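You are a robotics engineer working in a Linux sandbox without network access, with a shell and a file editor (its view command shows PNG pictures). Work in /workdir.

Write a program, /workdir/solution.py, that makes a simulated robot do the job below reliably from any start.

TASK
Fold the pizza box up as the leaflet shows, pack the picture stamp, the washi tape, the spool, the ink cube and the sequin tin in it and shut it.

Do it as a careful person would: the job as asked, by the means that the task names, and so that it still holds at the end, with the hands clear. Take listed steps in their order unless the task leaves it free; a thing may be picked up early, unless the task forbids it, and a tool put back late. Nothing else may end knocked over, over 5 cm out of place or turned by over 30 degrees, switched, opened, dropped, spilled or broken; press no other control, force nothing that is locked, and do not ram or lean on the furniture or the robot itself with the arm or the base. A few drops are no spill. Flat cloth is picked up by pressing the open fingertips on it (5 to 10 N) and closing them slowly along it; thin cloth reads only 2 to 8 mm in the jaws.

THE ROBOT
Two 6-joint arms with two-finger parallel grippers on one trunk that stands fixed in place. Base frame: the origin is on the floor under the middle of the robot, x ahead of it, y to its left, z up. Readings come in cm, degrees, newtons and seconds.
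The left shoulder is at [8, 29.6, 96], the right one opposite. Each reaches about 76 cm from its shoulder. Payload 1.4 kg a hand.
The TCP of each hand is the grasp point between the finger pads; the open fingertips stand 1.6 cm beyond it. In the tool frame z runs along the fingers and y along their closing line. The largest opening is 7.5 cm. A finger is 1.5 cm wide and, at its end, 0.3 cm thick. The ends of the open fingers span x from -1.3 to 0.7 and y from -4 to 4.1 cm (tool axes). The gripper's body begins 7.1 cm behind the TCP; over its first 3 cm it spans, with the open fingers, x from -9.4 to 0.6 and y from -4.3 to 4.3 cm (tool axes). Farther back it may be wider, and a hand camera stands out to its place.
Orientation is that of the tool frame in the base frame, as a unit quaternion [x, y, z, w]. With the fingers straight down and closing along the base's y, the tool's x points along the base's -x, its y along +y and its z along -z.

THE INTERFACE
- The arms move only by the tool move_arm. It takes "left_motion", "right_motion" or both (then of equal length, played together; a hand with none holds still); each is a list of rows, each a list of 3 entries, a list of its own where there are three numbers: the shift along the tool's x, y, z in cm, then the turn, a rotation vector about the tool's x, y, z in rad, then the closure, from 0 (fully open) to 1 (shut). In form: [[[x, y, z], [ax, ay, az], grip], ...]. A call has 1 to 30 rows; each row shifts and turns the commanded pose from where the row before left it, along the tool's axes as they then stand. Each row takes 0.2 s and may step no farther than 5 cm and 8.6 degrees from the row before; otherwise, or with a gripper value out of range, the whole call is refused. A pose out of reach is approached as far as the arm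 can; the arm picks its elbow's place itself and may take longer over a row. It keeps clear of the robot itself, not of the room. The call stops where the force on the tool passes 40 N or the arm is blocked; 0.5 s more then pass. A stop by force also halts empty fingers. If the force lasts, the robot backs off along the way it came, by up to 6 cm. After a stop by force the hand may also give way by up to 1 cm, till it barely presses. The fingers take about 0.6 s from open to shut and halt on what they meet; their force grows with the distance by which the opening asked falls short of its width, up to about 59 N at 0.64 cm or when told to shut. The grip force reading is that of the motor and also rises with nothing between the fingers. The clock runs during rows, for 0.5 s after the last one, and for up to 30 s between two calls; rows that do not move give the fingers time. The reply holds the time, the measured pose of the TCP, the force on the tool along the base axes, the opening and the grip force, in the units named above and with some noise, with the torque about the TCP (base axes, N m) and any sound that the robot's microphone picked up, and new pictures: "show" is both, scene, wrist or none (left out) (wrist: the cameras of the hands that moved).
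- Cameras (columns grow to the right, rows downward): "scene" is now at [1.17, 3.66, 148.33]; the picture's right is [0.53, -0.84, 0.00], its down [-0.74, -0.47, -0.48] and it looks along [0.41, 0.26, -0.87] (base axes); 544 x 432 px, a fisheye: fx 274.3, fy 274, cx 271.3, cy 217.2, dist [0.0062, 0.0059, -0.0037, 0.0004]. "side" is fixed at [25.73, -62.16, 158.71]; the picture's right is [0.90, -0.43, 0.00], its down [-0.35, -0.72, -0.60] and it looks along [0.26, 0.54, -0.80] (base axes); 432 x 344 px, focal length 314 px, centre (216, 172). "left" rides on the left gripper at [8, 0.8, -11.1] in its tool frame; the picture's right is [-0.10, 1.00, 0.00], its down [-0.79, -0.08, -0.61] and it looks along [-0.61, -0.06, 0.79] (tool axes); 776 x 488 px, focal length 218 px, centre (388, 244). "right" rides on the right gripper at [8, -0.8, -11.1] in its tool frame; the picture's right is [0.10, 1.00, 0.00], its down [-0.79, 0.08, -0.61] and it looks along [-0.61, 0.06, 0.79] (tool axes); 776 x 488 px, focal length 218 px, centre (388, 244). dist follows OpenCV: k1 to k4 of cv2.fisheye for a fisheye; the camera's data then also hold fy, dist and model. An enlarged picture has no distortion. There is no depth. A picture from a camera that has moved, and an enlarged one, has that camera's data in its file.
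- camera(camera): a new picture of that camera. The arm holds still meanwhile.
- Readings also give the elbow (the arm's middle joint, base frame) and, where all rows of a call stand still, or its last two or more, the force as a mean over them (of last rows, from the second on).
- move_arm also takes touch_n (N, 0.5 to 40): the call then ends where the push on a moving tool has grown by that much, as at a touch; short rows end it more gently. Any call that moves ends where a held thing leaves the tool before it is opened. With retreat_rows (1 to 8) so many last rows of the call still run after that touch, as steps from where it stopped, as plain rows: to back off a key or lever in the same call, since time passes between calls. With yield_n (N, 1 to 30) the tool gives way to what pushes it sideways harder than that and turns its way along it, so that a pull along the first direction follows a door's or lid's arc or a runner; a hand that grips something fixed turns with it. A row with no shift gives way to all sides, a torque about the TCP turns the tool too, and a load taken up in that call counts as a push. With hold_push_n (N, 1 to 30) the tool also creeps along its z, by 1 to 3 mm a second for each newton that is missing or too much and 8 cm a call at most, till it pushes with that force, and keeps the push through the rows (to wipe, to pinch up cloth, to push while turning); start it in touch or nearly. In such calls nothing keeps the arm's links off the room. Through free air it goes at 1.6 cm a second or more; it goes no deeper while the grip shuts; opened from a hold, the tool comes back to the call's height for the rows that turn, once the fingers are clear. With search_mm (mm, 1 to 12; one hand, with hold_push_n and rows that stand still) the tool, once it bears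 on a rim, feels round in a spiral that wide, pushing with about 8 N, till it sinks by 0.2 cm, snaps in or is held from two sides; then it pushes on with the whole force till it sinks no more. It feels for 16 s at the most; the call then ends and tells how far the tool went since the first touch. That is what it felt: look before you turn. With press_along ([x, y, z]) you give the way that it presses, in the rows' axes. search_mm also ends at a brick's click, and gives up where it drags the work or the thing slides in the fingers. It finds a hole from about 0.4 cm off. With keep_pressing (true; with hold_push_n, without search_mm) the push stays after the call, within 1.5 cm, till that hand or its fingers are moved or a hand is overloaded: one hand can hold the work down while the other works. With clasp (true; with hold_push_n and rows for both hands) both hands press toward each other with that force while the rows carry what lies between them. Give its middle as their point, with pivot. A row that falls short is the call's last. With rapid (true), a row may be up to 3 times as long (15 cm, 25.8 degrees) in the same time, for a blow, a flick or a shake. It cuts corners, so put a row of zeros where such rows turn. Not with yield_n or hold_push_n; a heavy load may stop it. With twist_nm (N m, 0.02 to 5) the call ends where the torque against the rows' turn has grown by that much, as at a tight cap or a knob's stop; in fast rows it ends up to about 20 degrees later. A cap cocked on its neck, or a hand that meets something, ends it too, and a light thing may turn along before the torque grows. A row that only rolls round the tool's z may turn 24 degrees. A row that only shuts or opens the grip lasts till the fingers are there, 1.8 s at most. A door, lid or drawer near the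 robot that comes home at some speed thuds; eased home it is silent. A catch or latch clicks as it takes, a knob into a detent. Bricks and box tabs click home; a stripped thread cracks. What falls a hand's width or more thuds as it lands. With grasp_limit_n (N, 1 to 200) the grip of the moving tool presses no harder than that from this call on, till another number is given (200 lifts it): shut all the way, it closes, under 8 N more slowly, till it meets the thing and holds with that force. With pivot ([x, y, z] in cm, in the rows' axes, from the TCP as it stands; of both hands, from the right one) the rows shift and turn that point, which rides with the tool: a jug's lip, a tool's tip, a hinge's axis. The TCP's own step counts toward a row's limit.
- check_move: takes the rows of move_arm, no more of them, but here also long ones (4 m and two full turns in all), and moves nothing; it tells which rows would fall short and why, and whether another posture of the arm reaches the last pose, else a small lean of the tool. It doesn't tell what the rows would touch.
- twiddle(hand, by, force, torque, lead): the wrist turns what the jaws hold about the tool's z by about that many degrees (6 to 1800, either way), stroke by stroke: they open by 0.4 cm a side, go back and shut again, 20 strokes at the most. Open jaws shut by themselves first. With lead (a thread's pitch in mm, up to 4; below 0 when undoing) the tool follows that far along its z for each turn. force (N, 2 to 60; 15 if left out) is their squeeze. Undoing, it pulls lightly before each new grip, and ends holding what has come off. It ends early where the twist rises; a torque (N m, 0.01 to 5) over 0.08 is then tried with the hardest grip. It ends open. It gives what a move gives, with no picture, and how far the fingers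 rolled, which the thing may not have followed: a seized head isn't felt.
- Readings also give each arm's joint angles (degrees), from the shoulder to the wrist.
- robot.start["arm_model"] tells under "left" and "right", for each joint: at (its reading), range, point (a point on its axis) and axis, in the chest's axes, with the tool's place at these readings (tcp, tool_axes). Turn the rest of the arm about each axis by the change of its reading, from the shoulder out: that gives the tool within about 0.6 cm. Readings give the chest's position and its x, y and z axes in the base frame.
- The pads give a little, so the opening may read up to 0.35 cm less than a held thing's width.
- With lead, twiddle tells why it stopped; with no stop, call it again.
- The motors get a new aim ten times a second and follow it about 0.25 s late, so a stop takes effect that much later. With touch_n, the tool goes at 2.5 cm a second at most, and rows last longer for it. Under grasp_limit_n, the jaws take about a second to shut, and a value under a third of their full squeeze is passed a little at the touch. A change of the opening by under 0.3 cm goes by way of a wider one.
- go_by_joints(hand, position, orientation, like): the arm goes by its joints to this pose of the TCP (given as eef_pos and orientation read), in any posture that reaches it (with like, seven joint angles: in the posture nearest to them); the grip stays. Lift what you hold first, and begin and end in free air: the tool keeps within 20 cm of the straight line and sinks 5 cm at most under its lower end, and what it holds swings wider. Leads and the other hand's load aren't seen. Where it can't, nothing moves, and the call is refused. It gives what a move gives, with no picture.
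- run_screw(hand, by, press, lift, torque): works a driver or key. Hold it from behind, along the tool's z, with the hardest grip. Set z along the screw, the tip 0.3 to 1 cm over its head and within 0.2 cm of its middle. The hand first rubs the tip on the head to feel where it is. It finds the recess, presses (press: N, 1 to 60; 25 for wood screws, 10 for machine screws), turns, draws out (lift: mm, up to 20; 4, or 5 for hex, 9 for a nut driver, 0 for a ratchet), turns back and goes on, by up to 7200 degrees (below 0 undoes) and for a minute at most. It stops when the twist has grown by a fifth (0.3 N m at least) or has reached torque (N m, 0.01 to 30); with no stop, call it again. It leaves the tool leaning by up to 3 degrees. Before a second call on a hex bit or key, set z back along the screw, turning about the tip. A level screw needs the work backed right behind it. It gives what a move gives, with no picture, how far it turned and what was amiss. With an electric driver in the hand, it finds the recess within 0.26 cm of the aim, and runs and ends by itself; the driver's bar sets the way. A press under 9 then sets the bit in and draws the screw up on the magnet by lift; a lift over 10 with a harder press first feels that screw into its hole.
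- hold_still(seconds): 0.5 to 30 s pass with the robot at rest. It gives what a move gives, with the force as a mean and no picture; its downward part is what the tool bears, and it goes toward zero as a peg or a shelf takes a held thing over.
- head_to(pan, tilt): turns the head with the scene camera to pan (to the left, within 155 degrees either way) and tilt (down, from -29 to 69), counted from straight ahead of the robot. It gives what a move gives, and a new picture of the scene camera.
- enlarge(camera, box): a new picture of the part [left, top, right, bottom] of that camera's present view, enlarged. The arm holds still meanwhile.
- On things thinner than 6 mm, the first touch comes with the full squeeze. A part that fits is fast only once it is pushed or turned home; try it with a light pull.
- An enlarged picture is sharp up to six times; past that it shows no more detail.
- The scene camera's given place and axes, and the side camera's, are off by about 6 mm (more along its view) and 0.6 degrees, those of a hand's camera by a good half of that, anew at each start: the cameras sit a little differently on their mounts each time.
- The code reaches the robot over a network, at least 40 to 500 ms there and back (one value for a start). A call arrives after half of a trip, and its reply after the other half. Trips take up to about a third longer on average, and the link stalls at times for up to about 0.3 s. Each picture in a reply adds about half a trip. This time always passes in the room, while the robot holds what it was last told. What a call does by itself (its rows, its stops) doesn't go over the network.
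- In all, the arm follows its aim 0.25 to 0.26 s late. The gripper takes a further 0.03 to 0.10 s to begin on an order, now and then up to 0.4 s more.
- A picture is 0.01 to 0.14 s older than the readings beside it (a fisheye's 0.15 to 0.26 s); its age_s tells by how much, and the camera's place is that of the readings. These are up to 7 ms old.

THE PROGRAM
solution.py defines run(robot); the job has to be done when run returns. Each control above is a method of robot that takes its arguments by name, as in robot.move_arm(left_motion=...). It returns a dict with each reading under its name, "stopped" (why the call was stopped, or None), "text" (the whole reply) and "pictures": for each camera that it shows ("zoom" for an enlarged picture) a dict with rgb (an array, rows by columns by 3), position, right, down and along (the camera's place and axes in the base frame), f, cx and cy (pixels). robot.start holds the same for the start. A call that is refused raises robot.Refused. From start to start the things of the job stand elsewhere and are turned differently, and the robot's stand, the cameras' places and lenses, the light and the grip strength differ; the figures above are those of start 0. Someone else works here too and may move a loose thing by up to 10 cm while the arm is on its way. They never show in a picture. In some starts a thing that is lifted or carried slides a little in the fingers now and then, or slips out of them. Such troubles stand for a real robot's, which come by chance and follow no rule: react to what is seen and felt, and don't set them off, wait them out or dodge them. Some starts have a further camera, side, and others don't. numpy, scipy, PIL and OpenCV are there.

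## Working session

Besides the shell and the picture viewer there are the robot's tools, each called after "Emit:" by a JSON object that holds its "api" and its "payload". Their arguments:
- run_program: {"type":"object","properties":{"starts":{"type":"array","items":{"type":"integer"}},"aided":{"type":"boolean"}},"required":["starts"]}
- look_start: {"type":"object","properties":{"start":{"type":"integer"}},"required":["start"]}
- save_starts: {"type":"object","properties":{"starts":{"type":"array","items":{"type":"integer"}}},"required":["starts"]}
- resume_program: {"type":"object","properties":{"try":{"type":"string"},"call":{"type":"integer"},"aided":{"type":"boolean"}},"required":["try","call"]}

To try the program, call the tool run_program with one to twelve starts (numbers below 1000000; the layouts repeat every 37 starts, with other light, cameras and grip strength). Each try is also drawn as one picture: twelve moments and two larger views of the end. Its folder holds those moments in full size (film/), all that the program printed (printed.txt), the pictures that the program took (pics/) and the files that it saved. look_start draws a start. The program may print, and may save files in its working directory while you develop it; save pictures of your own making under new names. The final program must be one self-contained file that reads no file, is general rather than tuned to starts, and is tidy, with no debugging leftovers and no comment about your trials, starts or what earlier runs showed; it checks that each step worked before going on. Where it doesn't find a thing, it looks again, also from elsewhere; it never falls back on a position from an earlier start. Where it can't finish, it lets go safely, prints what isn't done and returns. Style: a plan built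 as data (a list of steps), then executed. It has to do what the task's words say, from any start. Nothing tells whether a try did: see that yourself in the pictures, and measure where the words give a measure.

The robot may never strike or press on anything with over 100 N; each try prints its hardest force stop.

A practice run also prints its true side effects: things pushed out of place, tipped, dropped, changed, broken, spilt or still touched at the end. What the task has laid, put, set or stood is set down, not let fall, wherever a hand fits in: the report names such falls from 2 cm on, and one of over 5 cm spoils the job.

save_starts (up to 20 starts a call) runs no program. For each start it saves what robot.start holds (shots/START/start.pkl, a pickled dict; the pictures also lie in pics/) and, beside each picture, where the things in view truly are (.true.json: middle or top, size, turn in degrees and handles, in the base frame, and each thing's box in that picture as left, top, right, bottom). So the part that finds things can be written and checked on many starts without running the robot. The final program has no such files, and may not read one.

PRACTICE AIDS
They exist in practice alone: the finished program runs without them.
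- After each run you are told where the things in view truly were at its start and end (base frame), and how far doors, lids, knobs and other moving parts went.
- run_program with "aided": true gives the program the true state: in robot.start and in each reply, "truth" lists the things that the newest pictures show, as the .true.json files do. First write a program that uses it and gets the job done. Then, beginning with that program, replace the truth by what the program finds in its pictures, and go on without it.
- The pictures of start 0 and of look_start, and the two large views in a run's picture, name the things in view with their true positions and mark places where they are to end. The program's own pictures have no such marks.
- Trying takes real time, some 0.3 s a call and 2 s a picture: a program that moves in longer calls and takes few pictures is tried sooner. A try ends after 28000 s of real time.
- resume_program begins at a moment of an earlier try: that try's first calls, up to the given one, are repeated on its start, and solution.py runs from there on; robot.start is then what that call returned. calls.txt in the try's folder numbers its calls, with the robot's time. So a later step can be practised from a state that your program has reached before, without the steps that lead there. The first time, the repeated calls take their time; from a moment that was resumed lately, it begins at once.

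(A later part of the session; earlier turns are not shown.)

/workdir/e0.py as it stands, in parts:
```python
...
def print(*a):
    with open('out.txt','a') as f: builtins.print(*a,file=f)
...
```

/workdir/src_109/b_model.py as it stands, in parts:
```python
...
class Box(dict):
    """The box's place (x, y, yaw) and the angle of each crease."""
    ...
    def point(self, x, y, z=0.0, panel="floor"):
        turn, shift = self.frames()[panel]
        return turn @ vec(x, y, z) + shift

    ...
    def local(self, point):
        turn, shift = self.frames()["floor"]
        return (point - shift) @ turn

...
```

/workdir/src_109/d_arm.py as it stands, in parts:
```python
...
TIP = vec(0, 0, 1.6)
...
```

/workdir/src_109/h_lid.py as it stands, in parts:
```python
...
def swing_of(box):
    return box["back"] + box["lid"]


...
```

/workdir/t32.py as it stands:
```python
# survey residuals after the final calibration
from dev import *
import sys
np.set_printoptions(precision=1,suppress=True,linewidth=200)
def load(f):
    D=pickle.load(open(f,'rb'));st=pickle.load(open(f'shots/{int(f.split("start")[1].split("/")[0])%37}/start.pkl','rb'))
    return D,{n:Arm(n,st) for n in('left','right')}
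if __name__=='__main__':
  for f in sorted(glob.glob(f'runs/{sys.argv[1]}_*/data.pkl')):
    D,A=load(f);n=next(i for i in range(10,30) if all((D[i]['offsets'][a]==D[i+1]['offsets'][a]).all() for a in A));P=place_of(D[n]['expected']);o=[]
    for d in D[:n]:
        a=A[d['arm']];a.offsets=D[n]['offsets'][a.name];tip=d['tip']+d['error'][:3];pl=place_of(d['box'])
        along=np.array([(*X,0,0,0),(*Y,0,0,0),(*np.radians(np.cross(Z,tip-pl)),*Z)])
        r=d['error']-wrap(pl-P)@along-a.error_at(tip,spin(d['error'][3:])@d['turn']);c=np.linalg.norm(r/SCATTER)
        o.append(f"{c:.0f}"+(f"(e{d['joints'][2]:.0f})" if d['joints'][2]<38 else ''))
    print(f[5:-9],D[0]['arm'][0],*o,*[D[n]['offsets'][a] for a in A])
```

```bash
cd /workdir; cat t44.py; python3 t44.py '109_start312' | cut -c1-200 | head -60; cat t58.py; ls runs/109_start312 | head -20
```

```text
from t32 import *
def kn(T): return {t['name'][10:]:t['now'] for t in T if 'now' in t}
for f in sorted(glob.glob(f'runs/{sys.argv[1]}/data.pkl')):
    D=pickle.load(open(f,'rb'));o=[]
    for d in D:
        e=d['expected'];b=Box(d['box']);K=kn(d['truth'])
        if e['back']==88 and e['lid'] in(67,72):
            p=b.local(b.point(0,34.25,0,'flap'))
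            o.append(f"| {swing_of(b):.0f}({K.get('back wall',90)+K.get('lid',np.nan):.0f})" if e['lid']==67 else f"[{swing_of(b):.0f} f{b['flap']:.0f} x{-p[1]-8.65:.1f} z{p[2]-.3:.1f}]")
    print(f[5:-9],*o)
109_start312 | 153(152) [159 f88 x-0.6 z6.9] [158 f105 x-1.9 z7.0] | 153(153) [168 f49 x2.0 z5.9] [170 f52 x1.9 z5.0] [171 f53 x1.8 z4.9] [170 f51 x1.9 z5.1] [172 f55 x1.7 z4.2] | 152(152) [167 f54 x1
from dev import *
import sys
np.set_printoptions(precision=1,suppress=True,linewidth=200)
L=pickle.load(open(f'runs/{sys.argv[1]}/log.pkl','rb'));n=sys.argv[2]
for i in range(int(sys.argv[3]),int(sys.argv[4])):
    r,c=L[i];T=Rotation.from_quat(r[n+'_orientation']).as_matrix();tip=r[n+'_eef_pos']+T@TIP
    print(i+1,round(r['clock'],1),tip,c[n][0],np.array(r[n+'_contact_force']).round(),np.array(r[n+'_joint angles'])[JOINTS].round(),r[n+'_width'],(r['stopped'] or '')[:22])
calls.txt
data.pkl
film
film.png
log.pkl
out.txt
pics
pics.pkl
printed.txt
solution.py
```

```bash
cd /workdir; python3 t58.py 109_start312 left 725 746; echo; python3 t58.py 109_start312 right 725 746; ls runs/109_start312/pics | tail -50 | tr '\n' ' '; python3 t44.py '109_start3*' | cut -c1-160
```

```text
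852_left.json 852_left.png 854_left.json 854_left.png 856_left.json 856_left.png 858_left.json 858_left.png 862_left.json 862_left.png 864_left.json 864_left.png 866_right.json 866_right.png 871_left.json 871_left.png 874_left.json 874_left.png 878_left.json 878_left.png 880_left.json 880_left.png 882_left.json 882_left.png 884_left.json 884_left.png 886_left.json 886_left.png 890_left.json 890_left.png 893_left.json 893_left.png 895_right.json 895_right.png 899_left.json 899_left.png 902_left.json 902_left.png 906_left.json 906_left.png 908_left.json 908_left.png 910_left.json 910_left.png 912_left.json 912_left.png 914_left.json 914_left.png 919_left.json 919_left.png 109_start312 | 153(152) [159 f88 x-0.6 z6.9] [158 f105 x-1.9 z7.0] | 153(153) [168 f49 x2.0 z5.9] [170 f52 x1.9 z5.0] [171 f53 x1.8 z4.9] [170 f51 x1.9 z5.1] [1
109_start313 | 153(153) [162 f89 x-0.7 z6.1] [159 f105 x-1.9 z6.6]
109_start314 | 152(152) [162 f90 x-0.7 z6.1] [160 f102 x-1.6 z6.5]
109_start315 | 152(152) [163 f86 x-0.3 z6.0] [163 f104 x-1.7 z5.7]
109_start316 | 153(152) [160 f88 x-0.4 z6.6] [159 f103 x-1.6 z6.6]
109_start317 | 153(153) [160 f88 x-0.4 z6.7] [160 f100 x-1.3 z6.5]
109_start318 | 153(152) [159 f90 x-0.6 z6.9] [158 f108 x-1.9 z7.0]
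109_start319 | 152(152) [161 f86 x-0.4 z6.3] [161 f104 x-1.7 z6.0]
109_start320 | 153(153) [160 f88 x-0.7 z6.7] [159 f100 x-1.7 z6.7]
109_start321 | 153(153) [161 f86 x-0.3 z6.5] [160 f104 x-1.9 z6.4]
109_start322 | 154(153) [159 f93 x-0.7 z6.9] [158 f105 x-1.7 z7.0]
109_start323 | 154(153) [160 f92 x-0.9 z6.7] [159 f102 x-1.8 z6.5]Traceback (most recent call last):
  File "/workdir/t58.py", line 6, in <module>
    r,c=L[i];T=Rotation.from_quat(r[n+'_orientation']).as_matrix();tip=r[n+'_eef_pos']+T@TIP
        ~^^^
IndexError: list index out of range
Traceback (most recent call last):
  File "/workdir/t58.py", line 6, in <module>
    r,c=L[i];T=Rotation.from_quat(r[n+'_orientation']).as_matrix();tip=r[n+'_eef_pos']+T@TIP
        ~^^^
IndexError: list index out of range
```

```bash
cd /workdir; cat > t73.py <<'E'
from t32 import *
def kn(T): return {t['name'][10:]:t['now'] for t in T if 'now' in t}
for f in sorted(glob.glob(f'runs/{sys.argv[1]}/data.pkl')):
    D=pickle.load(open(f,'rb'));o=[]
    for d in D:
        e=d['expected'];b=Box(d['box']);K=kn(d['truth'])
        if e['back']==88 and e['lid'] in(67,72,84):
            p=b.local(b.point(0,34.25,0,'flap'))
            g=lambda k:K.get(k,np.nan)
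            o.append(f"{e['lid']}:[b{b['back']:.0f}({g('back wall'):.0f}) l{b['lid']:.0f}({g('lid'):.0f}) f{b['flap']:.0f}({g('lid flap'):.0f}) fr{b['front']:.0f}({g('front wall'):.0f}) x{-p[1]-8.65:.1f} z{p[2]-.3:.1f}]")
    print(f[5:-9],*o[:5])
print(K)
E
python3 t73.py '109_start3*' | cut -c1-330
```

```text
109_start312 67:[b90(90) l63(62) f61(61) fr89(90) x0.7 z10.1] 72:[b87(86) l73(74) f88(88) fr89(90) x-0.6 z6.9] 72:[b87(85) l71(72) f105(104) fr89(90) x-1.9 z7.0] 84:[b87(86) l77(78) f85(86) fr88(90) x-0.3 z5.3] 67:[b89(90) l64(63) f37(37) fr88(90) x1.2 z11.8]
109_start313 67:[b90(90) l63(62) f66(65) fr91(90) x0.5 z9.9] 72:[b85(86) l77(76) f89(91) fr89(90) x-0.7 z6.1] 72:[b86(85) l74(74) f105(105) fr90(90) x-1.9 z6.6] 84:[b90(88) l90(93) f98(87) fr90(90) x-1.5 z0.7]
109_start314 67:[b91(90) l61(62) f65(64) fr90(90) x0.6 z10.1] 72:[b87(86) l75(76) f90(91) fr89(90) x-0.7 z6.1] 72:[b86(86) l73(74) f102(102) fr89(90) x-1.6 z6.5] 84:[b88(87) l89(89) f92(90) fr89(89) x-1.1 z1.8]
109_start315 67:[b91(90) l61(62) f64(63) fr89(90) x0.6 z10.3] 72:[b87(86) l75(77) f86(86) fr90(90) x-0.3 z6.0] 72:[b86(86) l76(77) f104(105) fr90(90) x-1.7 z5.7] 84:[b89(87) l87(89) f97(90) fr89(89) x-1.2 z1.9]
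109_start316 67:[b90(90) l63(62) f63(62) fr88(90) x0.6 z10.0] 72:[b89(86) l71(75) f88(87) fr88(90) x-0.4 z6.6] 72:[b88(85) l72(74) f103(102) fr88(90) x-1.6 z6.6] 84:[b90(87) l88(90) f97(89) fr88(90) x-1.3 z1.4]
109_start317 67:[b90(90) l63(62) f62(62) fr88(90) x0.7 z9.9] 72:[b89(86) l71(74) f88(87) fr88(90) x-0.4 z6.7] 72:[b89(86) l71(74) f100(100) fr88(90) x-1.3 z6.5] 84:[b89(87) l87(88) f96(90) fr88(90) x-1.1 z2.0]
109_start318 67:[b90(90) l64(62) f64(63) fr88(90) x0.6 z9.9] 72:[b89(86) l70(72) f90(89) fr87(90) x-0.6 z6.9] 72:[b89(85) l69(72) f108(106) fr87(90) x-1.9 z7.0] 84:[b90(88) l90(93) f97(87) fr87(90) x-1.4 z0.8]
109_start319 67:[b91(90) l61(62) f64(64) fr88(90) x0.7 z10.1] 72:[b87(86) l74(76) f86(87) fr89(90) x-0.4 z6.3] 72:[b87(86) l74(76) f104(104) fr89(90) x-1.7 z6.0] 84:[b88(87) l91(91) f92(88) fr88(90) x-1.2 z1.0]
109_start320 67:[b90(90) l63(62) f64(63) fr88(90) x0.7 z9.9] 72:[b85(86) l75(74) f88(91) fr88(89) x-0.7 z6.7] 72:[b84(85) l75(73) f100(103) fr87(89) x-1.7 z6.7] 84:[b89(88) l89(91) f95(88) fr87(89) x-1.3 z1.1]
109_start321 67:[b91(90) l63(62) f63(62) fr88(89) x0.7 z9.9] 72:[b88(86) l73(75) f86(86) fr88(89) x-0.3 z6.5] 72:[b85(85) l75(74) f104(106) fr88(89) x-1.9 z6.4] 84:[b90(88) l90(93) f96(87) fr88(89) x-1.3 z0.8]
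109_start322 67:[b90(90) l64(63) f65(64) fr88(90) x0.6 z9.6] 72:[b89(86) l70(73) f93(91) fr88(90) x-0.7 z6.9] 72:[b88(85) l70(73) f105(103) fr88(90) x-1.7 z7.0] 84:[b89(87) l89(90) f94(89) fr88(90) x-1.1 z1.4]
109_start323 67:[b90(90) l64(62) f67(66) fr88(90) x0.5 z9.6] 72:[b86(85) l73(73) f92(94) fr87(90) x-0.9 z6.7] 72:[b84(85) l75(73) f102(105) fr88(90) x-1.8 z6.5] 84:[b90(88) l91(93) f97(86) fr87(90) x-1.4 z0.7]
{'wall top': 90.7, 'inner wall': 89.7, 'front wall': 89.5, 'lid flap': 84.1, 'left front ear': 89.6, 'right front ear': 89.6, 'lid': 94.1, 'left lid wing': 89.5, 'left side': 89.6}
```

```bash
cd /workdir; python3 - <<'E'
import pickle
L=pickle.load(open('runs/109_start312/log.pkl','rb'))
print(len(L),[i for i,(r,c) in enumerate(L) if 1525<r['clock']<1570])
L=pickle.load(open('runs/109_start318/log.pkl','rb'))
print(len(L))
E
python3 t58.py 109_start312 left 593 606; echo; python3 t58.py 109_start312 right 593 606; tail -12 runs/109_start318/out.txt; cat src/d_arm.py
```

```text
678 [592, 593, 594, 595, 596, 597, 598, 599, 600, 601, 602, 603]
746
594 1526.6 [42.7  3.9 84.4] [42.9  4.  84.6] [-5.  2. -1.] [21. 36. 94. 31. 57. 23.] 0.0 
595 1535.1 [43.   1.1 87.6] [42.9  1.1 87.8] [-1.  2. -1.] [24. 35. 87. 36. 58. 26.] 0.0 
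596 1537.3 [42.8 -1.2 84.9] [42.8 -1.4 85. ] [-3.  3.  2.] [27. 39. 87. 31. 60. 29.] 0.0 
597 1539.0 [42.8 -1.  83.4] [42.9 -1.2 83.3] [0. 1. 2.] [27. 40. 90. 27. 59. 29.] 0.0 
598 1550.2 [42.8 -1.7 82.2] [42.9 -2.1 82.3] [-1.  3. -0.] [28. 42. 89. 26. 60. 30.] 0.0 
599 1561.1 [42.8 -1.8 79.8] [42.9 -2.1 80. ] [-1.  2.  2.] [28. 45. 90. 22. 60. 30.] 0.0 
600 1561.9 [42.8 -1.8 79.8] [42.9 -2.1 80. ] [0. 1. 2.] [28. 45. 90. 22. 60. 30.] 0.0 
601 1562.8 [42.8 -1.7 79.8] [42.9 -2.1 80. ] [-0.  1.  1.] [28. 45. 90. 22. 60. 30.] 0.0 
602 1563.6 [42.8 -1.7 79.7] [42.9 -2.1 80. ] [-1.  2.  1.] [28. 45. 90. 22. 60. 30.] 0.0 
603 1565.5 [42.9  0.4 80. ] [42.9  0.5 80.4] [ 4. -2. -3.] [25. 43. 93. 22. 59. 28.] 0.0 
604 1566.5 [42.9  2.5 83.5] [42.9  2.5 83.6] [ 5. -2. -2.] [23. 38. 93. 29. 58. 25.] 0.0 
605 1583.9 [42.9 -2.6 80.5] [42.9 -2.4 80. ] [0. 2. 6.] [28. 45. 89. 22. 58. 31.] 0.0 
606 1589.3 [42.9 -2.6 80.5] [42.9 -2.4 80. ] [-1.  3.  7.] [28. 45. 89. 22. 58. 31.] 0.0 

594 1526.6 [ 43.5 -12.9  80.7] [ 43.3 -12.9  80.6] [-2. -2.  3.] [  8.  31. 113.  13.  57.  21.] 7.49 
595 1535.1 [ 43.5 -12.9  80.7] [ 43.3 -12.9  80.6] [-2. -2.  3.] [  8.  31. 113.  13.  56.  21.] 7.5 
596 1537.3 [ 43.5 -13.   80.6] [ 43.3 -12.9  80.6] [-1. -2.  4.] [  8.  31. 113.  13.  57.  21.] 7.5 
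597 1539.0 [ 43.5 -13.3  80.3] [ 43.3 -13.3  80.1] [0. 1. 1.] [  8.  32. 113.  12.  57.  21.] 7.49 
598 1550.2 [ 43.5 -13.3  80.2] [ 43.3 -13.3  80.1] [-0. -0.  1.] [  8.  32. 113.  12.  57.  21.] 7.5 
599 1561.1 [ 43.5 -13.3  79.4] [ 43.3 -13.3  79. ] [ 3. -2.  4.] [  8.  33. 114.  10.  56.  21.] 7.48 
600 1561.9 [ 43.5 -13.3  79.3] [ 43.3 -13.3  78.9] [-0. -2.  5.] [  8.  33. 114.  10.  56.  21.] 7.48 
601 1562.8 [ 43.5 -13.2  79.3] [ 43.3 -13.3  78.6] [-4. -4.  9.] [  8.  33. 114.  10.  56.  21.] 7.49 
602 1563.6 [ 43.5 -13.2  79.1] [ 43.3 -13.3  78.4] [-3. -4. 11.] [  8.  34. 114.  10.  55.  21.] 7.49 
603 1565.5 [ 43.7 -12.5  79. ] [ 43.3 -13.3  77.8] [-3. -2. 10.] [  8.  35. 114.   7.  53.  22.] 7.49 
604 1566.5 [ 43.7 -12.5  78.9] [ 43.3 -13.3  77.8] [-0. -2.  8.] [  8.  35. 114.   7.  53.  22.] 7.48 
605 1583.9 [ 43.7 -13.1  78.2] [ 43.3 -13.3  77.8] [-0.  0.  2.] [  8.  35. 114.   7.  56.  21.] 7.48 
606 1589.3 [ 43.7 -13.1  78.2] [ 43.3 -13.3  77.8] [-1.  0.  2.] [  8.  35. 114.   7.  56.  21.] 7.48 
 L102 c848/711 t1657 l m0.9 Lwing 92 top 93!=84 Rfear 96!=90 Lfear 98!=90
 L103 c851/713 t1665 r m0.9 top 93!=84 Rfear 96!=90 Lfear 98!=90
 L104 c857/718 t1687 l m0.8 back 88 lid 60 flap 64 top 93!=82 Rfear 97!=90 Lfear 98!=90
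 L105 c860/720 t1711 l m0.9 y -13 lid 64 Rfear 97 top 93!=82
 L106 c864/723 t1722 l m0.8 lid 70 flap 90 top 94!=82 Rfear 97!=90
 L107 c866/724 t1735 l m0.9 flap 108 top 94!=82 Rfear 97!=90
 L108 c876/733 t1754 l m0.8 lid 90 flap 97 top 94!=82 flap 97!=87
 L109 c881/737 t1785 l m0.8 flap 90 top 94!=82 Rfear 98!=90 Lfear 98!=90
done: shut the lid
 L110 c884/739 t1808 r m1.0 top 94!=82 flap 93!=86 Rfear 97!=90 Lfear 98!=90
 L111 c891/745 t1828 r m1.0 flap 93!=85 Rfear 97!=90 Lfear 98!=90
done: press the tabs home
# The arms. A pose is that of the point midway between the fingertips.

TIP = vec(0, 0, 1.6)
CAMERA = vec(8.5, 0, -13)
HEEL = vec(-9.4, 0, -12)
WIDEST = 7.5
JOINTS = [0, 1, 3, 4, 5, 6]
STIFFNESS = vec(250, 280, 300, 20, 17, 12)  # N m per radian
SCATTER = vec(0.15, 0.15, 0.15, 0.4, 0.4, 0.4)  # of the hand's error about what the offsets of its joints explain


class Trouble(Exception):
    """A step could not be done."""


class Blocked(Trouble):
    """An arm could not get to its place."""


class Stopped(Exception):
    """A move was stopped, and the attempt has to be broken off."""


def hand_turn(yaw, lean=0.0, lean_to=0.0):
    """Fingers down and the hand's back facing yaw, then leant so that the tips lead toward lean_to."""
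    return spin(np.cross(toward(lean_to), Z) * lean) @ spin(Z * yaw) @ DOWN


class Arm:
    """One arm: its kinematics, its last command, and how far it truly lies from its readings."""

    def __init__(self, name, start):
        model = start["arm_model"][name]
        self.name = name
        self.zero, self.range, self.axes = (np.array(model[k])[JOINTS] for k in ("at", "range", "axis"))
        self.pivots = np.array(model["point"])[JOINTS] + start["chest position"]
        self.zero_turn = Rotation.from_matrix(np.array(model["tool_axes"]).T).as_matrix()
        self.zero_tip = np.array(model["tcp"]) + start["chest position"] + self.zero_turn @ TIP
        wrist = self.pivots[5] + self.axes[5] * ((self.pivots[4] - self.pivots[5]) @ self.axes[5])
        self.wrist = (wrist - self.zero_tip) @ self.zero_turn
        self.links = np.diff(np.vstack([self.pivots[:4], wrist]) @ (toward(self.bearing(wrist)) + 1j * Z))
        self.zero_posture = self.posture(self.zero_tip, self.zero_turn)
        self.signs = np.sign(wrap(self.posture(*self.forward(self.zero + 1)[:2]) - self.zero_posture))
        self.offsets, self.error, self.mount = np.zeros(6), np.zeros(6), None
        self.read(start)
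        self.command, self.unsure = (self.tip, self.turn, self.width), 0.3

    def halted(self, width):
        """Notes that the robot has put the commanded pose about where the hand is."""
        self.command, self.unsure = (self.tip, self.turn, width), 4.0

    def align(self):
        """Draws the noted command toward the reading of the free hand. Tells whether that has changed it much."""
        tip, turn, width = self.command
        shift, turning = self.tip - tip, unspin(turn.T @ self.turn)
        size = max(np.linalg.norm(shift), np.linalg.norm(turning) / 3)
        self.unsure = 1.0 if size > 1.1 else (self.unsure + 0.01) / (self.unsure + 1)
        self.command = (tip + self.unsure * shift, turn @ spin(self.unsure * turning), width)
        return self.unsure * size > 0.4

    def read(self, reply):
        self.turn = Rotation.from_quat(reply[self.name + "_orientation"]).as_matrix()
        self.tip = reply[self.name + "_eef_pos"] + self.turn @ TIP
        self.width = reply[self.name + "_width"]
        self.squeeze = reply[self.name + "_grasp_force"]
        self.force = np.array(reply[self.name + "_contact_force"])
        self.joints = np.array(reply[self.name + "_joint angles"])[JOINTS]

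    def leverage(self, tip, turn):
        """How far one degree at each joint shifts and turns the hand at a pose."""
        joints = self.solve(tip, turn)[0]
        _, _, pivots, axes = self.forward(self.joints if np.isnan(joints).any() else joints)
        return np.c_[np.radians(np.cross(axes, tip - pivots)), axes]

    def error_at(self, tip, turn):
        """The shift and turn from the reading to a true pose: by the joints' offsets, and what the last look added."""
        return self.offsets @ self.leverage(tip, turn) + self.error

    def true(self, tip, turn):
        pose = tip, turn
        for _ in range(3):
            error = self.error_at(*pose)
            pose = tip + error[:3], spin(error[3:]) @ turn
        return pose

    def as_read(self, tip, turn):
        error = self.error_at(tip, turn)
        return tip - error[:3], spin(-error[3:]) @ turn

    def pose(self):
        return self.true(self.tip, self.turn)

    def bearing(self, point):
        return heading(point - self.pivots[0])

    def forward(self, joints):
        turn, shift, pivots, axes = np.eye(3), np.zeros(3), [], []
        for pivot, axis, change in zip(self.pivots, self.axes, joints - self.zero):
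            pivots.append(turn @ pivot + shift)
            axes.append(turn @ axis)
            step = spin(axes[-1] * change)
            turn, shift = step @ turn, step @ (shift - pivots[-1]) + pivots[-1]
        return turn @ self.zero_tip + shift, turn @ self.zero_turn, np.array(pivots), np.array(axes)

    def posture(self, tip, turn):
        """The six angles that the links make at given poses; nan where these are out of reach."""
        wrist = tip + turn @ self.wrist - self.pivots[0]
        out = unit(wrist * (1, 1, 0))
        across, fingers = np.cross(Z, out), turn[..., 2]
        hand = np.angle((fingers * out).sum(-1) + 1j * fingers[..., 2])
        shoulder, upper, fore, last = self.links
        span = (wrist * out).sum(-1) + 1j * wrist[..., 2] - shoulder - abs(last) * np.exp(1j * hand)
        bend = (abs(span) ** 2 - abs(upper) ** 2 - abs(fore) ** 2) / (2 * abs(upper * fore))
        elbow = -np.arccos(np.where(abs(bend) < 1, bend, np.nan))
        rise = np.angle(span / (abs(upper) + abs(fore) * np.exp(1j * np.nan_to_num(elbow))))
        axle = np.cross(fingers, across)
        roll = np.arctan2((axle * turn[..., 1]).sum(-1), (axle * turn[..., 0]).sum(-1))
        return np.degrees(np.stack([np.arctan2(out[..., 1], out[..., 0]), rise, elbow, hand - rise - elbow,
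                                    np.arcsin((fingers * across).sum(-1).clip(-1, 1)), roll], -1))

    def solve(self, tip, turn):
        """The joints' readings for true poses, and their least distance from a limit (below 0: out of reach)."""
        middle = self.range.mean(1)
        bent = self.signs * (self.posture(tip, turn) - self.zero_posture)
        joints = middle + wrap(self.zero + bent - self.offsets - middle)
        margin = (self.range[:, 1] - middle - abs(joints - middle) - (0, 0, 27, 0, 0, 0)).min(-1)
        from_trunk = np.min([(tip + turn @ part)[..., 0] - x for part, x in ((self.wrist, 23), (CAMERA, 19), (HEEL, 21.5))], 0)
        return joints, np.nan_to_num(np.minimum(margin, 8 * from_trunk), nan=-60.0)

    def margin(self, pose):
        return self.solve(*pose[:2])[1]

    def forearm(self, tip, turn):
        """Three points along the forearm at given poses."""
        bearing, rise, elbow = np.exp(1j * np.radians(np.moveaxis(self.posture(tip, turn), -1, 0)[:3, ..., None]))
        shoulder, upper, fore, _ = self.links
        side = shoulder + rise * (abs(upper) + abs(fore) * elbow * vec(0.33, 0.66, 1))
        return self.pivots[0] + np.stack([side.real * bearing.real, side.real * bearing.imag, side.imag], -1)

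    def raised(self, pose, height):
        """The pose lifted to at least this height, leant outward as far as the wrist needs for that."""
        tip = pose[0] + Z * max(0, height - pose[0][2])
        turns = [spin(np.cross(toward(self.bearing(tip)), Z) * lean) @ pose[1] for lean in range(0, 50, 7)]
        return tip, next((turn for turn in turns if self.margin((tip, turn)) > 1), pose[1]), pose[2]

    def pointing(self, point, aside=0.0):
        """A pose from which the hand's camera has a clear view of a point on the table."""
        bearing = self.bearing(point)
        turns = [hand_turn(bearing + aside, lean, bearing) for lean in range(0, 61, 10)]
        poses = [(point - distance * turn[:, 2] + 4 * Z, turn, WIDEST) for distance in range(8, 45, 6) for turn in turns]
        return max(poses, key=lambda pose: min(4, self.margin(pose)))

    def pressing(self, pose, force, point=None):
        """The pose to command so that the soft arm rests at the given one, pushing at a point."""
        tip, turn, width = pose
        leverage = self.leverage(tip, turn)
        moment = np.cross(np.zeros(3) if point is None else point - tip, force)
        give = np.degrees(leverage @ np.r_[np.degrees(force), moment] / 100 / STIFFNESS) @ leverage
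        return tip + give[:3], spin(give[3:]) @ turn, width

    def view(self, pic):
        return dict(pic, position=pic["position"] + self.turn @ self.mount)


def find_mount(arm, pics):
    """How far the hand's camera sits from its given place, from where the open fingertips stay dark in all pictures."""
    pic = pics[-1]
    grey = np.max([cv2.GaussianBlur(one["rgb"].max(2), (0, 0), 1.2) for one in pics], 0)
    scale = pic["f"] / 14.6
    corners = [arm.tip + arm.turn @ vec(0.55, y, -0.05) for y in (-3.92, 3.92)]
    rays = []
    for corner in corners:
        u, v = project(pic, corner)
        left, top = max(0, int(u - 1.2 * scale)), max(0, int(v - 1.2 * scale))
        patch = grey[top:int(v + 1.6 * scale), left:int(u + 1.2 * scale)]
        dark = patch < (np.percentile(patch, 3) + np.percentile(patch, 65)) / 2
        _, labels, stats, _ = cv2.connectedComponentsWithStats(
            cv2.morphologyEx(dark.astype(np.uint8), cv2.MORPH_OPEN, np.ones((5, 5))))
        if len(stats) < 2:
            return None
        rows, columns = np.nonzero(labels == 1 + stats[1:, 4].argmax())
        rays.append(ray(pic, left + columns[rows < rows.min() + 0.08 * scale].mean(), top + rows.min() - 1))
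    depths = np.linalg.lstsq(np.c_[-rays[0], rays[1]], corners[1] - corners[0], rcond=None)[0]
    eyes = [corner - depth * r for corner, depth, r in zip(corners, depths, rays)]
    mount = arm.turn.T @ (np.mean(eyes, 0) - pic["position"])
    return mount if np.linalg.norm(eyes[0] - eyes[1]) < 0.2 and np.linalg.norm(mount) < 2.5 else None


def calibrate(arms, sightings, rough):
    """Sets the offsets of all joints from looks at the blank, and tells its true place.

    A sighting holds the arm, its true pose and its error as found, and the place found with them.
    """
    rows, values = np.zeros((len(sightings), 15, 6)), np.zeros((len(sightings), 6))
    for row, value, (arm, (tip, turn), error, place) in zip(rows, values, sightings):
        along = np.array([(*X, 0, 0, 0), (*Y, 0, 0, 0), (*np.radians(np.cross(Z, tip - place)), *Z)])
        first = 6 * arms.index(arm)
        row[first:first + 6], row[12:] = arm.leverage(tip, turn) / SCATTER, -along / SCATTER
        value[:] = (error - wrap(place - rough) @ along) / SCATTER
    trust = np.ones(len(sightings))
    for strictness in (1, 1, 1, 2, 2, 2):
        found = np.linalg.solve(np.einsum("k,kia,kja->ij", trust, rows, rows) + np.eye(15) / 1.5 ** 2,
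                                np.einsum("k,kia,ka->i", trust, rows, values))
        trust = (1 + ((values - found @ rows) ** 2).sum(1) / (20 * strictness)) ** -strictness
    for arm, offsets in zip(arms, found[:12].reshape(2, 6)):
        arm.offsets, arm.error = offsets, np.zeros(6)
    return rough + found[12:]


class Body:
    """The robot's moves, in true poses."""

    def __init__(self, robot):
        self.robot = robot
        self.left, self.right = self.arms = [Arm(name, robot.start) for name in ("left", "right")]
        self.reply = robot.start
        self.clicks = self.stops = 0

    def note(self, reply):
        self.reply = reply
        self.clicks += str(reply.get("heard")).count("click")
        for arm in self.arms:
            arm.read(reply)
            arm.unsure += 0.5 * bool(reply["stopped"])

    def move_both(self, paths, pace=3.0, swing=8.0, **options):
        """Moves arms through their lists of (tip, turn, opening), pace cm and swing degrees to a row."""
        rows, passed = {arm: [] for arm in paths}, {arm: [] for arm in paths}
        for poses in zip(*paths.values()):
            goals = {arm: (*arm.as_read(tip, turn), width) for arm, (tip, turn, width) in zip(paths, poses)}
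            legs = {arm: (goal[0] - arm.command[0], unspin(arm.command[1].T @ goal[1])) for arm, goal in goals.items()}
            count = int(max(max(np.linalg.norm(s) / pace, np.linalg.norm(t) / swing) for s, t in legs.values())) + 1
            for arm, (shift, turning) in legs.items():
                tip, turn, width = arm.command
                step = spin(turning / count)
                for opening in np.linspace(width, goals[arm][2], count + 1)[1:]:
                    rows[arm].append([(turn.T @ shift / count + TIP - step @ TIP).tolist(),
                                      np.radians(turning / count).tolist(),
                                      float(np.clip(1 - opening / WIDEST, 0, 1))])
                    tip, turn = tip + shift / count, turn @ step
                    passed[arm].append((*arm.true(tip, turn), opening))
                arm.command = goals[arm]
        for first in range(0, max(map(len, rows.values())), 30):
            self.note(self.robot.move_arm(
                **{arm.name + "_motion": rows[arm][first:first + 30] for arm in rows}, **options))
            if self.reply["stopped"] or "out of reach" in self.reply["text"]:
                for arm in rows:
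                    arm.halted(arm.command[2])
                slipped = re.search(r"row (\d+).*held thing", self.reply["stopped"] or "")
                if slipped:
                    rest = {arm: poses[min(first + int(slipped[1]), len(poses) - 1):] for arm, poses in passed.items()}
                    for arm in rows:
                        arm.halted(rest[arm][0][2])
                    return self.move_both(rest, **options)
                self.stops += 1
                if "other arm" in self.reply["text"]:
                    raise Blocked("the arms are in each other's way")
                return False
        return True

    def move(self, arm, *poses, **options):
        return self.move_both({arm: poses}, **options)

    def back_off(self, arm, width, height=5):
        """Opens the jaws where the hand has been stopped, and lifts it."""
        tip, turn = arm.pose()
        self.move(arm, *[(tip + 0.4 * Z, turn, width)] * 3, (tip + height * Z, turn, width), pace=1)

    def wait(self, seconds):
        self.note(self.robot.hold_still(seconds=seconds))

    def hold_down(self, arm, force):
        """Has an arm press straight down from where it is, and go on so until it is moved."""
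        tip, turn, width = arm.command
        self.move(arm, *[(*arm.true(tip, turn), width)] * 10, hold_push_n=force, press_along=(-turn[2]).tolist(),
                  keep_pressing=True)
        arm.halted(width)

    def bear_down(self, arm, poses, force):
        """Presses at one pose after the other, until the push is felt."""
        for pose in poses:
            if not self.move(arm, arm.pressing(pose, force), pace=0.4) or arm.force[2] > -0.9 * force[2]:
                break

    def travel(self, arm, pose, height, pace):
        """Goes up to a safe height, over by the joints' own way, down to the pose, and lets the hand swing out."""
        here = (*arm.true(*arm.command[:2]), arm.command[2])
        rise, drop = arm.raised(here, height), arm.raised(pose, height)
        (first, ok), (last, _) = (arm.solve(*end[:2]) for end in (rise, drop))
        first = first if ok > -5 else arm.joints
        way = []
        for share in np.linspace(0, 1, int(np.nan_to_num(np.abs(last - first).max()) / 24) + 2)[1:-1]:
            way.append(arm.raised((*arm.true(*arm.forward(first + share * (last - first))[:2]), pose[2]), height))
        still = [pose] * int(np.nan_to_num(abs(last - first)[2]) / 9)
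        arrived = self.move(arm, rise, *way, drop, pose, *still, pace=pace, swing=1.8 * pace)
        return self.move(arm, pose) if arrived and arm.align() else arrived
```

```bash
cd /workdir; python3 t58.py 109_start318 right 721 735;python3 t58.py 109_start318 left 721 735; grep -n "15[3-9][0-9]\.\|160[0-9]\." runs/109_start312/calls.txt | cut -c1-150 | head -40
```

```text
722 1720.3 [ 42.  -19.2  80.4] [ 41.7 -19.   80.3] [ 1. -2.  0.] [ -1.  24. 126.   3.  52.   4.] 7.47 
723 1722.0 [ 41.9 -19.5  79.8] [ 41.8 -19.4  79.8] [-1.  0.  2.] [ -2.  25. 126.   3.  52.   4.] 7.47 
724 1734.9 [ 41.9 -19.6  79.8] [ 41.8 -19.4  79.8] [-1.  0.  2.] [ -2.  25. 126.   3.  52.   4.] 7.47 
725 1746.3 [ 42.  -19.5  78.9] [ 41.8 -19.4  78.7] [ 1. -1.  3.] [ -2.  27. 126.   0.  52.   4.] 7.46 
726 1747.2 [ 42.  -19.5  78.8] [ 41.8 -19.4  78.6] [ 0. -2.  4.] [ -2.  27. 127.  -0.  52.   4.] 7.49 
727 1748.0 [ 42.  -19.4  78.7] [ 41.8 -19.4  78.4] [-0. -2.  7.] [ -2.  28. 127.  -0.  51.   4.] 7.49 
728 1748.8 [ 42.  -19.4  78.5] [ 41.8 -19.4  78.1] [-2. -4.  6.] [ -2.  28. 127.  -1.  51.   4.] 7.49 
729 1749.7 [ 42.1 -19.4  78.3] [ 41.8 -19.4  77.9] [-2. -3.  8.] [ -2.  28. 127.  -2.  51.   4.] 7.5 
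730 1750.5 [ 42.1 -19.3  78.1] [ 41.8 -19.4  77.6] [-2. -3.  8.] [ -2.  29. 127.  -2.  51.   4.] 7.5 
731 1751.4 [ 42.2 -19.3  77.9] [ 41.8 -19.4  77.3] [ 0. -3.  8.] [ -2.  30. 127.  -3.  50.   4.] 7.5 
732 1753.2 [ 42.1 -19.2  77.1] [ 41.8 -19.4  76.7] [-1. -1.  4.] [ -2.  31. 127.  -4.  50.   4.] 7.48 
733 1754.3 [ 42.1 -19.2  77.1] [ 41.8 -19.4  76.7] [-2. -1.  4.] [ -2.  31. 127.  -4.  50.   4.] 7.46 
734 1772.2 [ 42.1 -19.2  77.1] [ 41.8 -19.4  76.7] [-0. -1.  3.] [ -2.  31. 127.  -4.  50.   4.] 7.47 
735 1777.5 [ 42.1 -19.2  77.1] [ 41.8 -19.4  76.7] [ 0. -1.  4.] [ -2.  31. 127.  -4.  50.   4.] 7.47 
722 1720.3 [38.5 -7.1 85.3] [38.6 -7.5 85.3] [-6.  6.  2.] [36. 35. 96. 20. 66. 54.] 0.01 
723 1722.0 [38.5 -6.9 83.7] [38.5 -7.2 83.7] [-0.  0.  2.] [36. 36. 98. 17. 66. 54.] 0.01 
724 1734.9 [38.6 -7.7 82.5] [38.7 -8.2 82.7] [-7.  8.  1.] [37. 39. 95. 18. 66. 54.] 0.01 
725 1746.3 [38.6 -7.7 80.3] [38.8 -8.2 80.5] [-1.  2.  2.] [37. 42. 96. 14. 67. 54.] 0.01 
726 1747.2 [38.6 -7.7 80.3] [38.8 -8.2 80.5] [-0.  2.  1.] [37. 42. 96. 14. 67. 54.] 0.01 
727 1748.0 [38.6 -7.7 80.3] [38.8 -8.2 80.5] [-0.  3.  1.] [37. 42. 96. 14. 67. 54.] 0.01 
728 1748.8 [38.6 -7.7 80.2] [38.8 -8.2 80.5] [-0.  2.  1.] [37. 42. 96. 14. 67. 54.] 0.01 
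729 1749.7 [38.6 -7.6 80.2] [38.8 -8.2 80.5] [-1.  2.  1.] [37. 42. 96. 14. 67. 54.] 0.01 
730 1750.5 [38.6 -7.5 80.1] [38.8 -8.2 80.5] [-0.  2.  2.] [37. 42. 96. 14. 67. 54.] 0.01 
731 1751.4 [38.6 -7.5 80. ] [38.8 -8.2 80.5] [-0.  2.  1.] [37. 42. 96. 14. 67. 54.] 0.01 
732 1753.2 [38.5 -5.7 80.7] [38.3 -5.8 80.9] [ 2. -3. -1.] [ 35.  38. 102.  12.  65.  53.] 0.01 
733 1754.3 [38.  -3.7 84.1] [37.8 -3.7 84.2] [ 6. -4. -2.] [ 33.  32. 104.  16.  64.  51.] 0.01 
734 1772.2 [38.9 -8.3 80.5] [38.8 -8.4 80.4] [ 0. -0.  1.] [37. 42. 97. 12. 67. 55.] 0.01 
735 1777.5 [38.9 -8.3 80.4] [38.8 -8.4 80.4] [-2.  0.  2.] [37. 42. 97. 12. 67. 55.] 0.01 
727:727 1535.1 s move_arm
728:728 1537.3 s move_arm
729:729 1539.0 s move_arm
730:730 1539.1 s camera
731:731 1550.2 s move_arm
732:732 1550.4 s camera
733:733 1561.1 s move_arm
734:734 1561.9 s move_arm
735:735 1562.8 s move_arm
736:736 1563.6 s move_arm
737:737 1565.5 s move_arm
738:738 1566.5 s move_arm
739:739 1566.7 s camera
740:740 1583.9 s move_arm
741:741 1589.3 s move_arm
742:742 1593.2 s move_arm
743:743 1596.5 s move_arm
744:744 1596.6 s camera
745:745 1606.2 s move_arm
746:746 1606.3 s camera
747:747 1609.8 s move_arm
748:748 1609.9 s camera
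```

```bash
cd /workdir; cat > t74.py <<'E'
from t32 import *
def kn(T): return {t['name'][10:]:t['now'] for t in T if 'now' in t}
for f in sorted(glob.glob(f'runs/{sys.argv[1]}/data.pkl')):
    D=pickle.load(open(f,'rb'));o=[]
    for i,d in enumerate(D):
        e=d['expected'];b=Box(d['box']);K=kn(d['truth'])
        if e['back']==88 and e['lid']==84:
            p=b.local(b.point(0,34.25,0,'flap'))
            g=lambda k:K.get(k,np.nan)
            n=Box(D[min(i+1,len(D)-1)]['box'])
            o.append(f"[s{swing_of(b):.0f}({g('back wall')+g('lid'):.0f}) f{b['flap']:.0f}({g('lid flap'):.0f}) x{-p[1]-8.65:.1f} z{p[2]-.3:.1f} ->{swing_of(n):.0f} f{n['flap']:.0f}]")
    if not o: continue
    L=pickle.load(open(f.replace('data','log'),'rb'))
    # descent loop: consecutive small steps of one open hand with other hand shut
    seq=[]
    for i in range(len(L)-120,len(L)):
        for a,h in(('left','right'),('right','left')):
            dz=L[i][1][a][0][2]-L[i-1][1][a][0][2]
            if abs(dz+0.25)<0.02 and L[i][0][a+'_width']>7 and L[i][0][h+'_width']<0.5:
                r=L[i][0];T=Rotation.from_quat(r[a+'_orientation']).as_matrix();tip=r[a+'_eef_pos']+T@TIP
                seq.append(f"{tip[2]-74:.1f}/{r[a+'_contact_force'][2]:.0f}")
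    print(f[5:-9],*o[:2],*seq[:5])
E
python3 t74.py '10[2-9]_start*' | cut -c1-200
```

```text
105_start217 [s178(177) f94(89) x-1.1 z1.4 ->181 f92] 5.9/9 5.8/10 5.6/10
105_start37 [s179(179) f95(88) x-1.2 z1.2 ->179 f90] 4.3/8 4.1/8 4.0/8 3.9/10
105_start39 [s179(178) f95(88) x-1.2 z1.2 ->180 f92] 4.2/9 4.1/9 3.9/11
105_start40 [s178(178) f95(89) x-1.2 z1.3 ->179 f90] 4.2/8 4.1/8 3.8/11
105_start41 [s179(180) f94(88) x-1.2 z0.9 ->180 f92] 4.8/7 4.7/6 4.4/8 4.3/9 4.1/11
105_start42 [s180(181) f90(87) x-1.0 z0.7 ->184 f92] 5.0/8 5.0/8 4.8/13
105_start44 [s179(179) f92(88) x-1.0 z1.0 ->180 f90] 4.8/8 4.7/9 4.6/10 4.4/11
105_start45 [s179(179) f96(88) x-1.3 z1.0 ->180 f92] 4.9/8 4.7/6 4.5/8 4.3/8 4.2/11
105_start48 [s177(177) f91(89) x-0.8 z1.6 ->180 f92] 4.5/6 4.3/8 4.1/11
105_start49 [s177(177) f95(90) x-1.1 z1.7 ->180 f92] 4.8/7 4.7/8 4.4/7 4.3/12
106_start38 [s180(179) f93(88) x-1.3 z0.8 ->180 f90] 4.0/7 3.9/8 3.8/11
106_start43 [s181(182) f96(86) x-1.5 z0.5 ->180 f90] 4.8/8 4.6/9 4.4/8 4.2/9 4.0/11
106_start46 [s180(180) f92(87) x-1.2 z0.8 ->178 f88] 5.1/7 5.0/10 4.9/13
106_start50 [s176(176) f93(90) x-0.9 z1.9 ->179 f90] 4.4/7 4.3/8 4.1/7 3.9/11
106_start51 [s180(180) f92(88) x-1.1 z0.8 ->179 f90] 4.4/7 4.3/8 4.0/8 3.9/10
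106_start53 [s180(181) f95(87) x-1.3 z0.8 ->180 f90] 5.0/7 4.8/8 4.6/8 4.5/10 4.3/11
106_start65 [s180(179) f93(88) x-1.2 z0.9 ->181 f90] 4.6/6 4.4/9 4.2/9 4.0/11
106_start70 [s180(180) f95(87) x-1.2 z0.9 ->185 f78] 5.7/7 5.6/8 5.4/9 5.2/10 5.1/10
106_start72 [s180(180) f91(88) x-1.0 z0.9 ->184 f92] 4.3/7 4.1/9 3.9/8 3.8/10 3.6/10
109_start312 [s165(165) f85(86) x-0.3 z5.3 ->105 f34] 5.3/9 5.1/11
109_start313 [s180(181) f98(87) x-1.5 z0.7 ->180 f90] 5.3/7 5.2/8 4.9/8 4.8/8 4.5/12
109_start314 [s176(176) f92(90) x-1.1 z1.8 ->180 f90] 4.6/8 4.5/10
109_start315 [s176(176) f97(90) x-1.2 z1.9 ->184 f91] 5.0/7 4.9/11
109_start316 [s178(178) f97(89) x-1.3 z1.4 ->180 f91] 4.6/8 4.4/9 4.3/13
109_start317 [s176(176) f96(90) x-1.1 z2.0 ->179 f90] 4.6/7 4.5/10
109_start318 [s180(180) f97(87) x-1.4 z0.8 ->179 f90] 4.7/7 4.5/6 4.3/8 4.1/8 3.9/8
109_start319 [s179(178) f92(88) x-1.2 z1.0 ->179 f90] 5.1/7 5.0/9 4.9/10
109_start320 [s179(179) f95(88) x-1.3 z1.1 ->182 f91] 4.6/8 4.4/7 4.1/6 4.0/12
109_start321 [s180(181) f96(87) x-1.3 z0.8 ->179 f90] 4.6/9 4.5/9 4.3/7 4.2/11
109_start322 [s178(178) f94(89) x-1.1 z1.4 ->179 f90] 5.0/6 4.8/6 4.7/8 4.5/10
109_start323 [s180(181) f97(86) x-1.4 z0.7 ->185 f91] 4.3/6 4.2/8 4.1/9 3.8/8 3.6/11
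```

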